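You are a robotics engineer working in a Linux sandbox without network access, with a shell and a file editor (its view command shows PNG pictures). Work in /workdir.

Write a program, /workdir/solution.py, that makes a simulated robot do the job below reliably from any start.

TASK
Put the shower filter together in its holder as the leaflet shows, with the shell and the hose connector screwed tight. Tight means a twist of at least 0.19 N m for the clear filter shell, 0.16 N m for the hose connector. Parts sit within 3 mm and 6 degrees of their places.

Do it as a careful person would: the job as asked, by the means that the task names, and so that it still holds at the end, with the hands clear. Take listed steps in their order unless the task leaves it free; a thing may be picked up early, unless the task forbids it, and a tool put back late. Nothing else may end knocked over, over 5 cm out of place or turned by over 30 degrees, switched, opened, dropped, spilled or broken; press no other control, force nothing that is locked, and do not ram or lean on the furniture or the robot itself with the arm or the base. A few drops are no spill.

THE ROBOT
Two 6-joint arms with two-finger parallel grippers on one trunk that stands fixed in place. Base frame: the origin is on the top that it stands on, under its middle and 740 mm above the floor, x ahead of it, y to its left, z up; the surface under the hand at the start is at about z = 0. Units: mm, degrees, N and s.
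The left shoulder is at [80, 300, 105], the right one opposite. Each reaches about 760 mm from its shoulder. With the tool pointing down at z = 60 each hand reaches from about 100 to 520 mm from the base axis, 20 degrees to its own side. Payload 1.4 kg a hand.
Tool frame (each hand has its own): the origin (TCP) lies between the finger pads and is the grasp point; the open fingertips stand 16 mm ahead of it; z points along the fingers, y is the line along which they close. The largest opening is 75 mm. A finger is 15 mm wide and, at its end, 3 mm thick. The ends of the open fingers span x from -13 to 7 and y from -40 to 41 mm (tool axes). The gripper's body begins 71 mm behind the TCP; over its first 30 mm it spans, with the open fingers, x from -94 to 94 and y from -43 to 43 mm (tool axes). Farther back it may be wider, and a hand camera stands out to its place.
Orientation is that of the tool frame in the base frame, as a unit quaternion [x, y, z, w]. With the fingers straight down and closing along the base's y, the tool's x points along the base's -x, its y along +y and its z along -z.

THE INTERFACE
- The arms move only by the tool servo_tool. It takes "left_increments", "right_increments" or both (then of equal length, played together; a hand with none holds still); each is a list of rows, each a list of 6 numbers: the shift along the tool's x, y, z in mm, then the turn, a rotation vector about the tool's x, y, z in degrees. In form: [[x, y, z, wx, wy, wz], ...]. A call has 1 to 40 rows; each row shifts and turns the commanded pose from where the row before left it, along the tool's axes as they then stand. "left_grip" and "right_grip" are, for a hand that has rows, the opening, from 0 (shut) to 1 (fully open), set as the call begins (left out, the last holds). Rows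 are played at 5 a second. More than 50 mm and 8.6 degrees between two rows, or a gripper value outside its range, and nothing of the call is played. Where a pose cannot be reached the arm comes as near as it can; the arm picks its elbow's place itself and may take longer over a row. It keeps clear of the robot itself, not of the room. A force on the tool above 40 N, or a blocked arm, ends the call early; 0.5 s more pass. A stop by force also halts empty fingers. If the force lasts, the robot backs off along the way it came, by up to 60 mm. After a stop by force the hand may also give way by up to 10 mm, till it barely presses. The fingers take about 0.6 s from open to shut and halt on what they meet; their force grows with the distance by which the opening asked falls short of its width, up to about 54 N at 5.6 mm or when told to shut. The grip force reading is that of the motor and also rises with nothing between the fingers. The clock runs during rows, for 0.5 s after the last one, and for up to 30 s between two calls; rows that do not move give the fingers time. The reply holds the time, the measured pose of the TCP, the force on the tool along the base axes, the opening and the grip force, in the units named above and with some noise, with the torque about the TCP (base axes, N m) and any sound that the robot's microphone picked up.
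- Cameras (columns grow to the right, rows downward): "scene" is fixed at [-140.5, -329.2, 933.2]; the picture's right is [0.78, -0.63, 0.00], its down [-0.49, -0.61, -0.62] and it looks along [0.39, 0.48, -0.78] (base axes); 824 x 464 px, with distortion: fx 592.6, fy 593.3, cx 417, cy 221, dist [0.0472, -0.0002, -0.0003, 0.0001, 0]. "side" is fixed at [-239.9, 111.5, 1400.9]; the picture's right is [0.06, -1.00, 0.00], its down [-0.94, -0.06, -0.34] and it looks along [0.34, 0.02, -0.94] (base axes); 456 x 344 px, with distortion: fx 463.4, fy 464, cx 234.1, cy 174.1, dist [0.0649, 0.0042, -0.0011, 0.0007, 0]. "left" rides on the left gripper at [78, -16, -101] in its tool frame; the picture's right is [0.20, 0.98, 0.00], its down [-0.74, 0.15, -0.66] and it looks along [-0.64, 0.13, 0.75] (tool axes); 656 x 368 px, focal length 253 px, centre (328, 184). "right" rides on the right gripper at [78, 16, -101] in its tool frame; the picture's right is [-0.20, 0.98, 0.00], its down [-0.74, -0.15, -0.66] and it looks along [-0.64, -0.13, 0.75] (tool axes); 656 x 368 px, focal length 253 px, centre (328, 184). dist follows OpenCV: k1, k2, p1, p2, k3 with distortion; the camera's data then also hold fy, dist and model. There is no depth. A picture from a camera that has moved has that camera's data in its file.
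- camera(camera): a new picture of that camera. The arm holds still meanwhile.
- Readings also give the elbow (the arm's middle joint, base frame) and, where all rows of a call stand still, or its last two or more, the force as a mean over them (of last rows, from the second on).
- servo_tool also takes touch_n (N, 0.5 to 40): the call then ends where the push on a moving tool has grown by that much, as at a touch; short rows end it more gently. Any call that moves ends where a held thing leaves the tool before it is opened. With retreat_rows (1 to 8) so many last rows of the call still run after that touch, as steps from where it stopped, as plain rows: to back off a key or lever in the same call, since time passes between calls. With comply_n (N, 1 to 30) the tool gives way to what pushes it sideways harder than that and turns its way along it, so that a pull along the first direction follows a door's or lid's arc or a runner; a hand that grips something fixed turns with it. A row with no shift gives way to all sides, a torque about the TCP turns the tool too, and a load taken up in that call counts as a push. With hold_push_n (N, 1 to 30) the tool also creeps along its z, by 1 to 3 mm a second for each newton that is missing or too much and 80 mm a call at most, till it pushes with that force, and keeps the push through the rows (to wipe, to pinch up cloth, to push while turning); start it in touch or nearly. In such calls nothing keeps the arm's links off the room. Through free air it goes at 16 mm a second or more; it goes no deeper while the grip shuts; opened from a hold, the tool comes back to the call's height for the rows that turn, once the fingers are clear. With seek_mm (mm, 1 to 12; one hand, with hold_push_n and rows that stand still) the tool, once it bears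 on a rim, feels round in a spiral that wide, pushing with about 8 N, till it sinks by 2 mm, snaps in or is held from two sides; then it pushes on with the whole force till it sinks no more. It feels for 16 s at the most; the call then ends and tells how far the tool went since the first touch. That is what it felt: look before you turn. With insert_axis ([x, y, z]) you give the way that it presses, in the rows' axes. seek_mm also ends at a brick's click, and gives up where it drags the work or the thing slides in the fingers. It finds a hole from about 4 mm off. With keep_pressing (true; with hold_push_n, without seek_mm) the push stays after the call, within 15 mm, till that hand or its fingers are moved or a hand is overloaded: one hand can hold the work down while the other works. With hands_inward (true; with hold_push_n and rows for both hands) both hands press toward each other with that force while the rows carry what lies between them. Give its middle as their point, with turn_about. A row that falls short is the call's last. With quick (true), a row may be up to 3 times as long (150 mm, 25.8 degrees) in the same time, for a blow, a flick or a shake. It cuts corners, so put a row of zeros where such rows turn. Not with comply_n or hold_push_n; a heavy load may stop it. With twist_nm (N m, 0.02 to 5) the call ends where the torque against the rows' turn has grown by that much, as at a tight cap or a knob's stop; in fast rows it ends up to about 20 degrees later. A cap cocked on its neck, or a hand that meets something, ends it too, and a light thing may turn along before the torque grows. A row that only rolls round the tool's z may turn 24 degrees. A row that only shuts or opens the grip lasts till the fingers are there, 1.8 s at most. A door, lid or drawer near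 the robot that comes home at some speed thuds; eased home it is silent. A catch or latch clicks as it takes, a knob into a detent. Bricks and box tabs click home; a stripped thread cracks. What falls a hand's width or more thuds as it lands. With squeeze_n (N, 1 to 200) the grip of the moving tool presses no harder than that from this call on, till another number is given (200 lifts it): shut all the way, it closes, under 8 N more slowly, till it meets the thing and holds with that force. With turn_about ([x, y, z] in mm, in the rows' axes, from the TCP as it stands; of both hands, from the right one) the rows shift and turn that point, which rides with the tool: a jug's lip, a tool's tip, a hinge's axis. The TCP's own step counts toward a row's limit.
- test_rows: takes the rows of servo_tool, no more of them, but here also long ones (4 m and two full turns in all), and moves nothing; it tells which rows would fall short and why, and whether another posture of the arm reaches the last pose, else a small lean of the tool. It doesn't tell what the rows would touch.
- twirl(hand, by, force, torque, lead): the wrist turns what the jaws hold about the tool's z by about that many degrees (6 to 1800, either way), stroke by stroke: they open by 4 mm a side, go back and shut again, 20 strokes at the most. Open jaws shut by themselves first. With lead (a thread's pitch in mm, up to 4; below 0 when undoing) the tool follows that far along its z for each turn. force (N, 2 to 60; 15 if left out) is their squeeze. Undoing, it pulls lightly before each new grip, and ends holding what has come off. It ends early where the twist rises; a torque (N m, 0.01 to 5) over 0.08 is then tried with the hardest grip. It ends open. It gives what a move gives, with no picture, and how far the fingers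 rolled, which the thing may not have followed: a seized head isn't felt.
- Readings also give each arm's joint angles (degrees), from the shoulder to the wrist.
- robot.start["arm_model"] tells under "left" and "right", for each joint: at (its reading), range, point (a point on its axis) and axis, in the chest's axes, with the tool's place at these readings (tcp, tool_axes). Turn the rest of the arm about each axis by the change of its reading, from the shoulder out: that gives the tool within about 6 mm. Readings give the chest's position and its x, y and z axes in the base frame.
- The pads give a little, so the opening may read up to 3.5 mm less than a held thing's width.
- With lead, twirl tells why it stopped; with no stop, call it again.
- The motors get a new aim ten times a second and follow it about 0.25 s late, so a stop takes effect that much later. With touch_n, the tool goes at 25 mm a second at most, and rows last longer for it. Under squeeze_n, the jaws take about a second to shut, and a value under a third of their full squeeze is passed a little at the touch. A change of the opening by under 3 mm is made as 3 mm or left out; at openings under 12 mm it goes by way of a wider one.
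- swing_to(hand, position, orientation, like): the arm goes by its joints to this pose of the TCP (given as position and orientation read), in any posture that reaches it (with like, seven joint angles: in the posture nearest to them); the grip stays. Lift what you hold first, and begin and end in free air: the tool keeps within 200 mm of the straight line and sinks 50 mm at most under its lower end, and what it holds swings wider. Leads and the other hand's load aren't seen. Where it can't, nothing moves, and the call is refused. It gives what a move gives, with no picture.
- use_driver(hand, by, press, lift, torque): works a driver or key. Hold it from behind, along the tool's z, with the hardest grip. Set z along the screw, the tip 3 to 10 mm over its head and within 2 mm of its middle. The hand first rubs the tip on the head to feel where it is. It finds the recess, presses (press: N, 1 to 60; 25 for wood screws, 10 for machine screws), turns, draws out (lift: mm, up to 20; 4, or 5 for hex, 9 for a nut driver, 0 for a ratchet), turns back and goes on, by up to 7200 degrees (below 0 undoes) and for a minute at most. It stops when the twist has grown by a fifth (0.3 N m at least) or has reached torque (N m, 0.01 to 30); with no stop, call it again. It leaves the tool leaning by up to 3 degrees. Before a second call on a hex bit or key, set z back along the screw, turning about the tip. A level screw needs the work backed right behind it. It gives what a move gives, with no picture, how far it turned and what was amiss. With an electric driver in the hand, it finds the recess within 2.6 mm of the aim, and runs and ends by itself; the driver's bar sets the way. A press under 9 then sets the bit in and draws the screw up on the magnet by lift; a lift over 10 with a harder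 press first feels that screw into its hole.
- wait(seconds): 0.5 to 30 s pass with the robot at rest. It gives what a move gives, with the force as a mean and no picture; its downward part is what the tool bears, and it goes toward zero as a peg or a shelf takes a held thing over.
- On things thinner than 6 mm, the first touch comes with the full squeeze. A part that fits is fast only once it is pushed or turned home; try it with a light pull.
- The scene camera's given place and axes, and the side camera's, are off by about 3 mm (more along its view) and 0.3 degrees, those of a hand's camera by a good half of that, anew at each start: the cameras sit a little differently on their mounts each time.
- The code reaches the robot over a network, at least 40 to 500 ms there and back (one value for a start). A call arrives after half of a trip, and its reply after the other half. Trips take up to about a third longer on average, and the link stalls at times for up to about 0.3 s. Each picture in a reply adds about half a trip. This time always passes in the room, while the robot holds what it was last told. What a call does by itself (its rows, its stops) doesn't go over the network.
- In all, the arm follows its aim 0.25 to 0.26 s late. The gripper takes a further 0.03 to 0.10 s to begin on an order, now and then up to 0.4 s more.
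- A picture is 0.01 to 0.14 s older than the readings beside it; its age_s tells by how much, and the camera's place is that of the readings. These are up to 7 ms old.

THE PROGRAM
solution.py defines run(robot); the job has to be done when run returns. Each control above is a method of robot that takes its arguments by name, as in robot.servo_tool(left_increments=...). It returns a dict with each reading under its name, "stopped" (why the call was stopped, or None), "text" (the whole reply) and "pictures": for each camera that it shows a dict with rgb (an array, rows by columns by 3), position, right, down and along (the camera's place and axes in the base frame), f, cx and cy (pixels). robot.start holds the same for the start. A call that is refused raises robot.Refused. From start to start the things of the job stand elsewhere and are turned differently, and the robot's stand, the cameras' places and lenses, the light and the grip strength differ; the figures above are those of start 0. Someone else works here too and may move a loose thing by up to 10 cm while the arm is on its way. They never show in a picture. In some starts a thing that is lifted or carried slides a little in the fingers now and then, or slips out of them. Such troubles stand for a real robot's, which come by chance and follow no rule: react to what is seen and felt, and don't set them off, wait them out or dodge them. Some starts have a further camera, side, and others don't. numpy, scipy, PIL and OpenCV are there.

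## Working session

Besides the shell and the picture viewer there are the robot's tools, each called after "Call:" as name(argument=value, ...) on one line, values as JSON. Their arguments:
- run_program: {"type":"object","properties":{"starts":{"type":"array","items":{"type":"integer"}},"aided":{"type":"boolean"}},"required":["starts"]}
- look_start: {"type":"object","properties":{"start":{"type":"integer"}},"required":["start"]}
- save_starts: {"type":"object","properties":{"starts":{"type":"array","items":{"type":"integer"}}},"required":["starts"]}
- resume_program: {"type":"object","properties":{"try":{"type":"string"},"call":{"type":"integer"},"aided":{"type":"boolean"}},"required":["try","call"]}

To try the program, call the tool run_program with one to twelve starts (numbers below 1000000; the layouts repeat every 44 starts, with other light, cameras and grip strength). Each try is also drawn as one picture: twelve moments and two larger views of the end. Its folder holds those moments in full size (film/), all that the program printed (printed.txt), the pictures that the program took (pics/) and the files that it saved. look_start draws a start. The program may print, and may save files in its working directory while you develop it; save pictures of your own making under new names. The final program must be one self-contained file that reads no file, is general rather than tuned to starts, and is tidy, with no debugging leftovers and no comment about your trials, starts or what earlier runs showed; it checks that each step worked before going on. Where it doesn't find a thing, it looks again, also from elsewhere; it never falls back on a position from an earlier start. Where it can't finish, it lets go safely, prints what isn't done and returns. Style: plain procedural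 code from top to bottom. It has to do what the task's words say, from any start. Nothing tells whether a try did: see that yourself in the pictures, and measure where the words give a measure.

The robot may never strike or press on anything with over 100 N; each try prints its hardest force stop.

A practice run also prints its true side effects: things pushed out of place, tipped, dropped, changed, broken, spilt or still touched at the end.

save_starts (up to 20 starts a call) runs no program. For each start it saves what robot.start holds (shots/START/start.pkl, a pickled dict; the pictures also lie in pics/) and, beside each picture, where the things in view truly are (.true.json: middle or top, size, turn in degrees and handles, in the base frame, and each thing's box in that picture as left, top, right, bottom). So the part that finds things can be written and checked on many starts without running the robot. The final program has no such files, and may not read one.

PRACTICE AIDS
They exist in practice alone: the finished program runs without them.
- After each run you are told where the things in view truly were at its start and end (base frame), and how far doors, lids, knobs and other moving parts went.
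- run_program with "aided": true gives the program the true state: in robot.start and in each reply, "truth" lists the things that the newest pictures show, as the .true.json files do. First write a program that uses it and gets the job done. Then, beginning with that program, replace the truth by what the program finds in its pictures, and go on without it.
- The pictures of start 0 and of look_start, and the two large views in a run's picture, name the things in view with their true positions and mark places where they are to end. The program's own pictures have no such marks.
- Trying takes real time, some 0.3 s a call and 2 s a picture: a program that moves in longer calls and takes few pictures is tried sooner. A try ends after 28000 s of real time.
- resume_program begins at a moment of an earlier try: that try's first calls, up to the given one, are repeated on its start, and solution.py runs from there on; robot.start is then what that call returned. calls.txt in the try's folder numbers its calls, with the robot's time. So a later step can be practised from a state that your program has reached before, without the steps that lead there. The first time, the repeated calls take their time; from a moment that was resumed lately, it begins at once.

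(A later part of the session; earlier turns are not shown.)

```bash
cd /workdir; cut -c1-190 runs/014_start13/log.txt | grep -v "  fit .* holder" | head -95
```

```text
   9.1   detect leaflet pic 4 ['scene', 'side', 'scene', 'side'] 1.64 (array([620.,  91.,   0.]), array([0., 0., 1.])) []
   9.1   detect holder pic 4 ['scene', 'side', 'scene', 'side'] 2.70 (array([307.,  41.,  30.]), array([0., 0., 1.])) []
   9.1   detect strainer pic 4 ['scene', 'side', 'scene', 'side'] 2.71 (array([319., -77.,  14.]), array([0., 0., 1.])) [([315.0, -73.0, 14.0], 0)]
   9.1   detect sleeve pic 4 ['scene', 'side', 'scene', 'side'] 1.83 (array([311., 122.,  38.]), array([0., 0., 1.])) [([306.0, 126.0, 38.0], 0)]
   9.1   detect core pic 4 ['scene', 'side', 'scene', 'side'] 1.54 (array([341., 215.,  38.]), array([0., 0., 1.])) [([337.0, 218.0, 38.0], 0)]
   9.1   detect shell pic 4 ['scene', 'side', 'scene', 'side'] 2.26 (array([165.,  36.,  30.]), array([0.7, 0.7, 0. ])) [([159.0, 37.0, 29.0], 90)]
   9.1   detect connector pic 4 ['scene', 'side', 'scene', 'side'] 1.88 (array([ 216., -160.,   18.]), array([0., 0., 1.])) [([212.0, -160.0, 18.0], 0)]
   9.1   >> learn_arm ['left'] call 4
  39.1   >> learn_arm ['right'] call 12
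  70.1   >> inspect ['sleeve', 'right'] call 21
  76.2   fit 8 pic 23 right fit_on_table core sup 0.56 110 [ 2.  10.7 -5.2  0.1 -0.2  0. ] at [327.6 222.7  -5.2]
  76.2   fit 9 pic 23 right fit_on_table core sup 0.56 110 [ 3.5  8.4 -5.3  0.1 -0.2  0. ] at [327.6 222.7  -5.3]
  76.2   detect sleeve pic 23 ['right'] 0.67 (array([294., 125.,  38.]), array([0., 0., 1.])) [([306.0, 126.0, 38.0], 0)]
  76.2   fit 10 pic 23 right fit_on_table sleeve sup 0.35 127 [ 0.4 -1.2  0.2  0.1  0.1 -0. ] at [294.6 123.5   0.2]
  76.2   fit 11 pic 23 right fit_on_table sleeve sup 0.11 101 [ 0.4  1.6 -4.1  3.9  0.   0. ] at [292.6  97.   20.1]
  76.2   fit 12 pic 23 right fit_on_table sleeve sup 0.11 129 [ 2.4 -3.5  6.8 -4.4 -0.1 -0. ] at [290.6 169.3  18.1]
  76.2  plan sleeve right 25 False 35 upright
  76.2   >> take ['sleeve'] call 23
  84.6   fit 13 pic 26 right fit_on_table sleeve sup 0.35 128 [-1.5 -1.3 -0.2  0.1  0.2 -0. ] at [293.3 123.4  -0.1]
  84.6   fit 14 pic 26 right fit_on_table sleeve sup 0.35 128 [-0.8  1.1 -0.2  0.1  0.2 -0. ] at [293.3 123.4  -0.1]
  91.7   fit 15 pic 30 right fit_on_table sleeve sup 0.35 128 [-0.4 -1.4 -0.2 -0.1  0.  -0. ] at [292.6 124.1  -0.3]
  91.7   fit 16 pic 30 right fit_on_table sleeve sup 0.35 128 [ 0.3  0.9 -0.2 -0.1  0.  -0. ] at [292.6 124.1  -0.3]
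  98.5   fit 17 pic 34 right see_load sleeve sup 0.36 84 [ 3.7 -1.5 -0.1  0.1 -0.6 -0. ] at [295.3 127.7  19.9]
  98.5   >> put_down ['right'] call 34
 110.2   fit 18 pic 37 right see_load sleeve sup 0.38 85 [ 0.1 -0.1 -0.2  0.2  0.4  0. ] at [ 348.4 -250.    17.2]
 115.8    dip [ 348.6 -251.8   -1.3] -7.0 [-3.17, -0.47, 5.12]
 115.8   >> let_go ['right'] call 39
 120.1   >> inspect ['strainer', 'right'] call 41
 124.3   detect strainer pic 43 ['right'] 0.71 (array([303., -74.,  14.]), array([0., 0., 1.])) [([315.0, -73.0, 14.0], 0)]
 124.3   fit 19 pic 43 right fit_on_table strainer sup 0.51 118 [-0.  -0.3 -0.5  0.1 -0.1  0. ] at [302.8 -74.6  -0.5]
 124.3   fit 20 pic 43 right fit_on_table strainer sup 0.19 51 [-0.2  0.9  1.  -0.4  0.  -0. ] at [292.1 -79.8  20.1]
 124.3   fit 21 pic 43 right fit_on_table strainer sup 0.16 76 [-0.4 -1.3 -3.  -3.   0.   0. ] at [309.4 -75.8  22.4]
 124.3  plan strainer right 0 True 36 upright
 124.3   >> take ['strainer'] call 43
 129.3   fit 22 pic 46 right fit_on_table strainer sup 0.51 120 [ 0.8 -0.3 -0.8  0.1 -0.1 -0. ] at [302.2 -75.1  -1.3]
 129.3   fit 23 pic 46 right fit_on_table strainer sup 0.50 120 [-0.7 -0.  -0.8  0.1 -0.1 -0. ] at [302.2 -75.1  -1.3]
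 137.2   fit 24 pic 50 right fit_on_table strainer sup 0.26 80 [-0.1  0.2 -0.7  0.  -0.2 -0. ] at [302. -75.  -2.]
 137.2   fit 25 pic 50 right fit_on_table strainer sup 0.26 80 [-0.1  0.2 -0.7  0.  -0.2 -0. ] at [302. -75.  -2.]
 154.6   fit 26 pic 58 right see_load strainer sup 0.42 60 [ 2.2 -1.4  0.9 -0.  -0.  -0. ] at [304.  -75.   17.4]
 154.6   >> seat ['right'] call 58
 162.4   fit 28 pic 60 right see_load strainer sup 0.48 61 [ 0.1 -0.   0.2 -0.1  0.6  0. ] at [293.5  39.3  77.3]
 162.4    off [ 2.87 -1.99 12.75] tilt [ 0.3 -0.2]
 167.7    trimmed [-0.1  -0.08 -0.54]
 167.7   fit 30 pic 63 right see_load strainer sup 0.48 59 [ 0.1 -0.1  0.  -0.1  0.1 -0. ] at [290.6  40.9  63.8]
 167.7    off [-0.07 -0.37 -0.5 ] tilt [0.6 0. ]
 171.4    dip [288.7  39.   53.5] 52.0 [-0.98, -1.23, 0.04]
 173.6    low [-1.  -0.9  4.2] 45.0 [2.34, 2.67, 2.17]
 173.6   >> let_go ['right'] call 65
 180.6   >> review_stack [] call 69
 180.6   fit 32 pic 69 right see_seated strainer sup 0.60 34 [-2.   0.2  1.8  0.1 -0.2 -0. ] at [287.8  40.3  51.8]
 180.6   >> inspect ['core', 'right'] call 69
 184.9   detect core pic 71 ['right'] 0.65 (array([325., 217.,  38.]), array([0., 0., 1.])) [([337.0, 218.0, 38.0], 0)]
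 184.9   fit 33 pic 71 right fit_on_table core sup 0.69 109 [ 3.   1.9 -3.2  0.3 -0.1  0. ] at [327.9 218.5  -3.2]
 184.9   fit 34 pic 71 right fit_on_table core sup 0.19 89 [ 0.7 -0.1 -8.1 -2.5  0.   0. ] at [309.2 206.6  12.3]
 184.9   fit 35 pic 71 right fit_on_table core sup 0.17 109 [ 0.3 -3.3  3.2 -2.5 -0.   0. ] at [376.7 249.6  12.7]
 184.9  plan core right 40 True 14 upright
 184.9   >> take ['core'] call 71
 197.5   fit 36 pic 76 right fit_on_table core sup 0.50 109 [ 4.  -0.8 -1.   0.1  0.1  0. ] at [324.7 221.3  -4.1]
 197.5   fit 37 pic 76 right fit_on_table core sup 0.50 109 [ 0.9  4.1 -1.   0.1  0.1  0. ] at [324.7 221.3  -4.1]
 205.5   fit 38 pic 80 right fit_on_table core sup 0.43 109 [-7.5  1.5  2.4  0.2  0.1 -0. ] at [324.  220.8  -1.7]
 205.5   fit 39 pic 80 right fit_on_table core sup 0.49 109 [-1.4  0.5  2.3  0.1  0.   0. ] at [323.6 220.3  -1.8]
 222.0   fit 40 pic 88 right see_load core sup 0.57 73 [-1.  -1.4  0.1  0.4  4.3  0. ] at [322.1 214.7  15.5]
 222.0   >> seat ['right'] call 88
 228.2   fit 42 pic 90 right see_load core sup 0.58 73 [ 0.2  0.  -0.   0.1  0.4  0. ] at [286.5  39.8 105.6]
 228.2   fit 43 pic 90 right see_seated strainer sup 0.37 29 [-1.3 -1.4 -2.5  0.  -0.  -0. ] at [288.4  38.8  47.5]
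 228.2    off [-0.87  1.21 24.41] tilt [-0.4 -0.6]
 243.1    trimmed [0.37 0.46 1.09]
 243.1   fit 45 pic 97 right see_load core sup 0.58 73 [-0.  -0.1  0.   0.1  0.   0. ] at [288.   39.9  83.9]
 243.1   fit 46 pic 97 right see_seated strainer sup 0.00 0 [ 0.  0.  0.  0.  0. -0.] at [289.9  40.7  50. ]
 243.1    off [-0.03  0.49  1.89] tilt [-0.  -0.1]
 246.9    dip [288.7  40.3  69.6] 70.0 [-0.46, -0.74, -0.5]
 249.0    low [ 0.1  0.6 -3.4] 59.8 [1.12, 2.37, 0.97]
 251.0    low [1.3 2.5 6. ] 50.0 [-1.7, -1.23, 5.59]
 251.0   >> let_go ['right'] call 100
 260.9   >> review_stack [] call 104
 260.9   fit 48 pic 104 right see_seated core sup 0.60 86 [ 1.   3.  -6.4 -0.   0.3 -0. ] at [290.9  43.1  48.6]
 260.9   fit 49 pic 104 right see_seated strainer sup 0.00 0 [0. 0. 0. 0. 0. 0.] at [289.9  40.1  50. ]
 260.9   >> find ['strainer'] call 104
 268.2   detect strainer pic 107 ['scene', 'side'] 0.00 None [([302.0, 41.0, 64.0], 0)]
 277.6   detect strainer pic 109 ['right'] 0.00 None [([302.0, 41.0, 64.0], 0)]
 289.7   detect strainer pic 112 ['right'] 0.00 None [([302.0, 41.0, 64.0], 0)]
 293.6   detect strainer pic 114 ['right'] 0.00 None [([302.0, 41.0, 64.0], 0)]
 305.7   detect strainer pic 117 ['right'] 0.00 None [([302.0, 41.0, 64.0], 0)]
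 322.6   detect strainer pic 120 ['left'] 0.00 None [([302.0, 41.0, 64.0], 0)]
 334.8   detect strainer pic 123 ['left'] 0.00 None [([302.0, 41.0, 64.0], 0)]
 338.7   detect strainer pic 125 ['left'] 0.00 None [([302.0, 41.0, 64.0], 0)]
 351.0   detect strainer pic 128 ['left'] 0.00 None [([302.0, 41.0, 64.0], 0)]
 366.2   detect strainer pic 131 ['right'] 0.00 None [([302.0, 41.0, 64.0], 0)]
 378.1   detect strainer pic 134 ['right'] 0.00 None [([302.0, 41.0, 64.0], 0)]
 394.0   detect strainer pic 137 ['left'] 0.00 None [([302.0, 41.0, 64.0], 0)]
 406.2   detect strainer pic 140 ['left'] 0.00 None [([302.0, 41.0, 64.0], 0)]
 418.9   detect strainer pic 143 ['right'] 0.00 None [([302.0, 41.0, 64.0], 0)]
 430.4   detect strainer pic 146 ['left'] 0.00 None [([302.0, 41.0, 64.0], 0)]
 430.4 Trouble: the strainer is nowhere to be seen
 430.4   >> recover [] call 146
```

```bash
cd /workdir; cut -c1-170 runs/014_start3/log.txt | grep -v "  fit .* holder" | grep -n "review\|see_seated\|Trouble\|plan\|off\|trimmed" | head -30
```

```text
15:  73.0  plan strainer left 20 True 50 upright
19: 104.2 Trouble: the fingers missed the strainer
28: 109.2  plan strainer left 20 True 50 upright
34: 161.6 Trouble: the fingers missed the strainer
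43: 166.5  plan strainer left 20 True 49 upright
49: 219.0 Trouble: the fingers missed the strainer
58: 223.9  plan strainer left 20 True 49 upright
62: 276.1 Trouble: the fingers missed the strainer
71: 281.0  plan strainer left 20 True 49 upright
75: 333.8 Trouble: the fingers missed the strainer
84: 338.6  plan strainer left 20 True 49 upright
88: 394.0 Trouble: the fingers missed the strainer
97: 399.5  plan strainer left 20 True 49 upright
101: 455.7 Trouble: the fingers missed the strainer
110: 461.2  plan strainer left 20 True 49 upright
114: 513.1 Trouble: the fingers missed the strainer
123: 515.3  plan strainer left 20 True 49 upright
125: 524.7 Trouble: the strainer is no longer where it was
134: 527.0  plan strainer left 20 True 48 upright
138: 564.4 Trouble: the fingers missed the strainer
145: 578.7  plan strainer right 0 True 34 upright
154: 606.9    off [-0.27  0.95 15.25] tilt [0.4 0.2]
155: 612.1    trimmed [0.25 0.01 0.2 ]
157: 612.1    off [-0.05 -0.21  0.17] tilt [0.5 0.6]
162: 628.3   >> review_stack [] call 299
163: 628.3   fit 91 pic 299 right see_seated strainer sup 0.60 32 [-0.7 -1.6 -0.6  0.  -0.  -0. ] at [298.6 -61.3  49.4]
169: 636.0  plan core right 40 True 13 upright
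178: 689.3   fit 102 pic 324 right see_seated strainer sup 0.39 32 [-0.2 -0.9 -0.8  0.  -0.   0. ] at [298.9 -60.4  49.2]
179: 689.3    off [-1.37  2.26 19.71] tilt [-0.3 -0.5]
180: 696.8    trimmed [-0.08  0.14  0.33]
```

```bash
cd /workdir && ls && wc -l lib/*.py devp/*.py && cat build.py && cat lib/a_kin.py lib/b_things.py
```

```text
build.py
cal1.pkl
cal1.py
cal2.py
cal3.py
cal4.py
cal5.py
det.py
det2.py
dev.py
devp
env.py
fr.py
holders_0.pkl
holders_22.pkl
kin0.py
lay.py
lib
log.txt
mont.py
o1
o2
ov.py
pics
pl.py
runs
shots
solution.py
src
start0
t1.py
t2.py
t3.py
tr.py
v
  160 lib/a_kin.py
  109 lib/b_things.py
  181 lib/c_motion.py
  288 lib/d_vision.py
  314 lib/e_find.py
  510 lib/f_job.py
   29 devp/exp4.py
   67 devp/exp5.py
   20 devp/exp6.py
   34 devp/exp7.py
    6 devp/exp8.py
   47 devp/hook.py
   18 devp/wrap.py
 1783 total
import sys,glob
files=sorted(glob.glob('/workdir/lib/[a-z]_*.py'))
extra=sys.argv[1:]
src=''.join(open(f).read() for f in files)+''.join('\n\n'+open(f).read() for f in extra)
open('/workdir/solution.py','w').write(src.rstrip()+'\n')
print(len(src.splitlines()),'lines')
"""Puts the shower filter together in its holder and screws the shell and the hose connector tight."""
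from itertools import chain
from types import SimpleNamespace

import cv2
import numpy as np
from numpy.linalg import inv, norm
from scipy.optimize import least_squares
from scipy.spatial.transform import Rotation

job = SimpleNamespace()


class Trouble(Exception):
    """A step did not work."""


# ---------------------------------------------------------------- geometry of the arms

SIDE = {"left": 1.0, "right": -1.0}
UP = np.array([0.0, 0.0, 1.0])
DOWNWARD = np.diag([-1.0, 1.0, -1.0])
UPPER_ARM, FOREARM, WRIST_DROP = 264.0, np.array([245.0, 0.0, 60.0]), 74.0
WRIST_TO_TCP = np.array([44.0, 0.0, 166.3])
LOW = np.array([-148.0, -88.0, -88.0, -178.0, -88.0, -118.0])
HIGH = np.array([148.0, 118.0, 85.0, -2.0, 88.0, 118.0])
FULL_OPENING = 75.0


def turn(axis, degrees):
    """Rotation matrices about the axis 0, 1 or 2."""
    angle = np.radians(np.asarray(degrees, float))
    i, j = (axis + 1) % 3, (axis + 2) % 3
    m = np.zeros(angle.shape + (3, 3))
    m[..., axis, axis] = 1.0
    m[..., i, i] = m[..., j, j] = np.cos(angle)
    m[..., j, i] = np.sin(angle)
    m[..., i, j] = -np.sin(angle)
    return m


def frame(place=(0, 0, 0), axes=np.eye(3)):
    place, axes = np.asarray(place, float), np.asarray(axes, float)
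    m = np.zeros(np.broadcast_shapes(place.shape[:-1], axes.shape[:-2]) + (4, 4))
    m[..., :3, :3], m[..., :3, 3], m[..., 3, 3] = axes, place, 1.0
    return m


def spin(degrees):
    return frame(axes=turn(2, degrees))


def rise(height):
    return frame(np.multiply.outer(height, UP))


def nudge(x):
    """The pose of a shift (mm) and a rotation vector (degrees)."""
    return frame(x[..., :3], Rotation.from_rotvec(x[..., 3:6], degrees=True).as_matrix())


def nudge_of(pose):
    return np.concatenate([pose[..., :3, 3], Rotation.from_matrix(pose[..., :3, :3]).as_rotvec(degrees=True)], -1)


def apply(pose, points):
    return points @ np.swapaxes(pose[..., :3, :3], -1, -2) + pose[..., None, :3, 3]


def foot(hand):
    return np.array([60.0, 300.0 * SIDE[hand], 105.0])


def arm_points(hand, q):
    """Shoulder, elbow, the wrist's pose and the tool's pose for one or many sets of joint angles."""
    q = np.asarray(q, float)
    swing = turn(2, q[..., 0])
    shoulder = foot(hand) + 20.0 * swing[..., 0]
    elbow = shoulder + UPPER_ARM * (swing @ turn(1, q[..., 1]))[..., 2]
    wrist = elbow + swing @ turn(1, q[..., 1] + q[..., 2]) @ FOREARM
    pitch = swing @ turn(1, q[..., 1] + q[..., 2] + q[..., 3])
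    axes = pitch @ turn(0, q[..., 4]) @ turn(2, q[..., 5]) @ DOWNWARD
    return shoulder, elbow, frame(wrist, pitch), frame(wrist - WRIST_DROP * pitch[..., 2] + axes @ WRIST_TO_TCP, axes)


def tool_pose(hand, q):
    return arm_points(hand, q)[3]


def joints_for(hand, pose):
    """Joint angles for tool poses; nan where the arm is too short."""
    axes = pose[..., :3, :3]
    centre = pose[..., :3, 3] - axes @ WRIST_TO_TCP - foot(hand)
    swing = np.degrees(np.arctan2(centre[..., 1], centre[..., 0]))
    m = turn(2, -swing) @ axes @ DOWNWARD
    pitch = np.arctan2(m[..., 0, 2], m[..., 2, 2])
    lean = np.degrees(np.arcsin(np.clip(-m[..., 1, 2], -1, 1)))
    roll = np.degrees(np.arctan2(m[..., 1, 0], m[..., 1, 1]))
    out = np.hypot(centre[..., 0], centre[..., 1]) - 20.0 + WRIST_DROP * np.sin(pitch)
    up = centre[..., 2] + WRIST_DROP * np.cos(pitch)
    fore = norm(FOREARM)
    cosine = (out ** 2 + up ** 2 - UPPER_ARM ** 2 - fore ** 2) / (2 * UPPER_ARM * fore)
    bend = np.arccos(np.where(np.abs(cosine) < 0.96, cosine, np.nan))
    shoulder = np.degrees(np.arctan2(out, up) - np.arctan2(fore * np.sin(bend), UPPER_ARM + fore * np.cos(bend)))
    elbow = np.degrees(bend - np.arctan2(FOREARM[0], FOREARM[2]))
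    return np.stack([swing, shoulder, elbow, np.degrees(pitch) - shoulder - elbow, lean, roll], -1)


def levers(hand, q):
    """How strongly the arm's weight bears on each joint."""
    shoulder, elbow, wrist, tool = arm_points(hand, q)
    swing, joint = turn(2, q[..., 0]), wrist[..., :3, 3]
    weight = tool[..., :3, 3] + tool[..., :3, :3] @ [-35.0, 0.0, -100.0]
    out, across = swing[..., 0], swing[..., 1]
    return np.stack([0 * q[..., 0], ((joint - shoulder) * out).sum(-1) / 300, ((joint - elbow) * out).sum(-1) / 300,
                     ((weight - joint) * out).sum(-1) / 100, ((weight - joint) * across).sum(-1) / 100,
                     tool[..., 2, 1]], -1)


# What an arm's readings get wrong: joint offsets, sag, play and the camera's seat, with their likely spread.
USUAL_ERRORS = np.array([[0, 0, 0, 0, 0, 0], [0, 0.2, -0.2, 0.7, -0.1, 0],
                         [-0.15, -0.1, -0.04, -0.04, -0.03, -0.1], [0, 0, 0, 0, 0, 0]])
ERROR_SPREAD = np.array([[1.0, 1.0, 1.2, 2.5, 2.5, 3.0], [0.01, 0.4, 0.4, 0.3, 0.4, 0.3],
                         [0.05, 0.1, 0.05, 0.05, 0.04, 0.08], [1.5, 1.5, 2.5, 0.2, 0.2, 0.2]])


def joint_error(hand, q, heading, errors=None):
    """True minus read joint angles."""
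    offset, sag, play, _ = job.arms[hand].errors if errors is None else errors
    return offset + sag * levers(hand, q) + play * heading


def true_joints(hand):
    arm = job.arms[hand]
    return arm.q + joint_error(hand, arm.q, arm.heading)


def true_tool(hand):
    return tool_pose(hand, true_joints(hand))


def joint_room(hand, q):
    """Degrees left to the nearest joint stop; negative beyond it."""
    read = q - job.arms[hand].errors[0]
    return np.nan_to_num(np.minimum(read - LOW, HIGH - read).min(-1), nan=-99.0)


def read_pose(reply, hand):
    return frame(reply[hand + "_position"], Rotation.from_quat(reply[hand + "_orientation"]).as_matrix())


def read_joints(reply, hand):
    """The joint angles that agree best with the rounded joint and pose readings."""
    a, side = reply[hand + "_joint angles"], SIDE[hand]
    q = np.array([-side * a[0], a[1], a[3] - 90, a[4] - 90, side * (a[5] - 90), side * a[6]])
    here, scale = inv(tool_pose(hand, q)), np.array([0.1, 0.1, 0.1, 0.05, 0.05, 0.05])
    slopes = nudge_of(here @ tool_pose(hand, q + 0.03 * np.eye(6))) / scale
    return q + 0.03 * np.linalg.solve(slopes @ slopes.T + np.eye(6), slopes @ (nudge_of(here @ read_pose(reply, hand)) / scale))


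# ---------------------------------------------------------------- the things of the job

def shape(solids, rings, walls, **more):
    """A turned thing along its z: solids (r, z0, z1), rings (z, r, points, tone) and walls (r, z0, z1, points, tone).

    The tone is 1 where the inner side of an edge is the brighter one, -1 where it is the darker one, else 0.
    """
    return SimpleNamespace(solids=solids, rings=rings, walls=walls, radius=max(s[0] for s in solids),
                           height=max(s[2] for s in solids), **more)


PLATE = np.array([49.8, 64.75, 10.0])
LEAFLET = np.array([96.5, 210.0, 265.0])
SHAPES = {
    "holder": shape([(35.5, 10, 28), (29.2, 28, 47.7), (25.3, 47.7, 60)],
                    [(10, 35.5, 24, -1), (28, 35.5, 32, 1), (47.7, 29.2, 32, 1), (60, 25.3, 48, 1), (60, 22.1, 48, -1)],
                    [(35.5, 10, 28, 3, -1), (29.2, 28, 47.7, 4, 0), (25.3, 47.7, 60, 3, 0)]),
    "strainer": shape([(21, 0, 5), (6.2, 5, 28)],
                      [(0, 21, 32, 0), (5, 21, 40, 0), (5, 17.8, 32, 0), (28, 5.8, 20, 1)], [(6.1, 5, 28, 8, 0)],
                      hold=19.0, width=12.5, seat=50.0, gates=[(60.0, "holder")], squeeze=25),
    "core": shape([(13, 0, 75)], [(0, 13, 32, -1), (75, 13, 32, 0), (75, 7, 20, -1)], [(13, 0, 75, 20, -1)],
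                  hold=50.0, width=26.0, seat=55.0, gates=[(78.0, "strainer")], squeeze=25),
    "sleeve": shape([(20.5, 0, 75)], [(0, 20.5, 40, 0), (75, 20.5, 40, 1), (75, 14.2, 28, -1)], [(20.5, 0, 75, 20, 0)],
                    hold=48.0, width=41.0, seat=55.0, gates=[(130.0, "core"), (60.0, "holder")], squeeze=20),
    "shell": shape([(28.6, 0, 50), (29.6, 50, 84), (28.5, 84, 89), (9.8, 89, 101)],
                   [(0, 28.5, 56, 0), (84, 28.5, 48, 0), (89, 28.5, 48, 0), (101, 9.8, 24, 0)],
                   [(28.6, 0, 48, 14, 1), (29.5, 52, 84, 10, 1), (9.8, 89, 101, 4, 0)],
                   hold=58.0, width=59.0, seat=50.0, gates=[(130.0, "sleeve"), (60.0, "holder")], squeeze=35,
                   pitch=3.0, thread=9.0, running=25, tight=0.5),
    "connector": shape([(14.5, 0, 18), (12.5, 18, 20), (10, 20, 34.6), (8.7, 34.6, 36)],
                       [(0, 14.5, 20, 0), (18, 14.5, 36, 1), (34.6, 10, 28, 1), (36, 7.1, 48, -1)],
                       [(15, 0, 16, 5, 0), (10, 22, 34.6, 5, 0)],
                       hold=14.5, width=30.0, seat=139.0, gates=[(151.0, "shell")], squeeze=30, 
                       pitch=1.8, thread=10.0, running=35, tight=0.42),
}
PARTS = ["strainer", "core", "sleeve", "shell", "connector"]
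SCREWED = PARTS[3:]


# ---------------------------------------------------------------- keeping clear

FINGER_BALLS = np.array([(-11, 1.5, 14, 2), (5, 1.5, 14, 2), (-23, 3, 0, 4), (6, 2.5, 0, 3), (-41, 6, -20, 7),
                         (-18, 5, -20, 6), (5, 4, -20, 5), (-58, 8, -40, 10), (-30, 9, -40, 10), (2, 8, -40, 9),
                         (-76, 11, -62, 14), (-52, 12, -61, 14), (-27, 12, -60, 14), (-2, 13, -60, 14)], float)
PALM_BALLS = np.array([(x, y, -83, 14) for x in (-80, -55, -30, -5) for y in (-38, -13, 13, 38)]
                      + [(-44, 0, -118, 33), (-44, 0, -160, 35), (15, 0, -122, 9), (45, 0, -112, 12)], float)
WRIST_BALLS = np.array([(58, 0, -74, 41), (52, 0, -20, 40), (0, 0, 0, 44)], float)
MAST_BALLS = np.array([(0, 0, 10, 52), (0, 0, 60, 40)] + [(-0.3 * z, 0, 60 + z, 27) for z in range(30, 580, 30)]
                      + [(-120, 0, 670, 60), (-130, 0, 770, 58)], float)


def arm_balls(hand, q, opening, load=None):
    """Balls that cover the hand, the forearm and a load (name, pose in the tool): their middles and radii."""
    _, elbow, wrist, tool = arm_points(hand, q)
    finger = FINGER_BALLS + [0, opening / 2, 0, 0]
    balls = [finger, finger * [1, -1, 1, 1], PALM_BALLS, [(79, -16 * SIDE[hand], -101, 18)]]
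    if load:
        for r, z0, z1 in SHAPES[load[0]].solids:
            rim = apply(load[1] @ spin(np.arange(0, 360, 45)), np.outer(np.linspace(z0, z1, 3), UP) + [r - 1, 0, 0])
            balls.append(np.c_[rim.reshape(-1, 3), np.ones(24)])
    balls = np.vstack(balls)
    forearm = elbow[..., None, :] + np.linspace(0, 0.8, 5)[:, None] * (wrist[..., :3, 3] - elbow)[..., None, :]
    return (np.concatenate([apply(tool, balls[:, :3]), apply(wrist, WRIST_BALLS[:, :3]), forearm], -2),
            np.r_[balls[:, 3], WRIST_BALLS[:, 3], 52, 42, 40, 40, 40])


def stand_balls(hand):
    """Balls that cover an arm's foot and upper arm."""
    shoulder, elbow, _, _ = arm_points(hand, true_joints(hand))
    balls = [(*foot(hand)[:2], z, 48) for z in (30, 70)]
    return np.array(balls + [(*p, 44) for p in np.linspace(shoulder, elbow, 7)])


def distance_to(name, pose, points):
    p = (points - pose[:3, 3]) @ pose[:3, :3]
    out, z = np.hypot(p[..., 0], p[..., 1]), p[..., 2]
    if name == "leaflet":
        face = (-p[..., 0] - LEAFLET[0] + 0.506 * z) / np.hypot(1, 0.506)
        sides = [(face, p[..., 0] - LEAFLET[0], np.abs(p[..., 1]) - LEAFLET[1], z - LEAFLET[2])]
    else:
        sides = [(out - r, z0 - z, z - z1) for r, z0, z1 in SHAPES[name].solids]
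    if name == "holder":
        sides.append((np.abs(p[..., 0]) - PLATE[0], np.abs(p[..., 1]) - PLATE[1], z - PLATE[2] - 2))
    return np.min([norm(np.maximum(s, 0), axis=0) + np.minimum(np.max(s, 0), 0) for s in sides], 0)


def berth(name):
    """The extra room that a thing gets: the leaflet and the open stack in the holder topple easily."""
    return 12.0 if name == "leaflet" or name in job.seated[1:] and "shell" not in job.seated else 0.0


def clearance(hand, q, opening, load=None, close=()):
    """The least distance of the arm from the table, the things and the rest of the robot; it may come close to some."""
    middles, radii = arm_balls(hand, np.nan_to_num(q), opening, load)
    gaps = middles[..., 2] + (6.0 if "table" in close else 0.0)
    for name, pose in job.things.items():
        gaps = np.minimum(gaps, distance_to(name, pose, middles) + (8.0 if name in close else -berth(name)))
    other = other_hand(hand)
    robot = np.vstack([MAST_BALLS[:14], stand_balls(other), stand_balls(hand)[:3],
                       np.column_stack(arm_balls(other, true_joints(other), FULL_OPENING))[::-1][:25]])
    squares = (middles ** 2).sum(-1)[..., None] + (robot[:, :3] ** 2).sum(1) - 2 * middles @ robot[:, :3].T
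    gaps = np.minimum(gaps, (np.sqrt(np.abs(squares)) - robot[:, 3] - 5).min(-1))
    return (gaps - radii).min(-1)


def other_hand(hand):
    return "left" if hand == "right" else "right"
```

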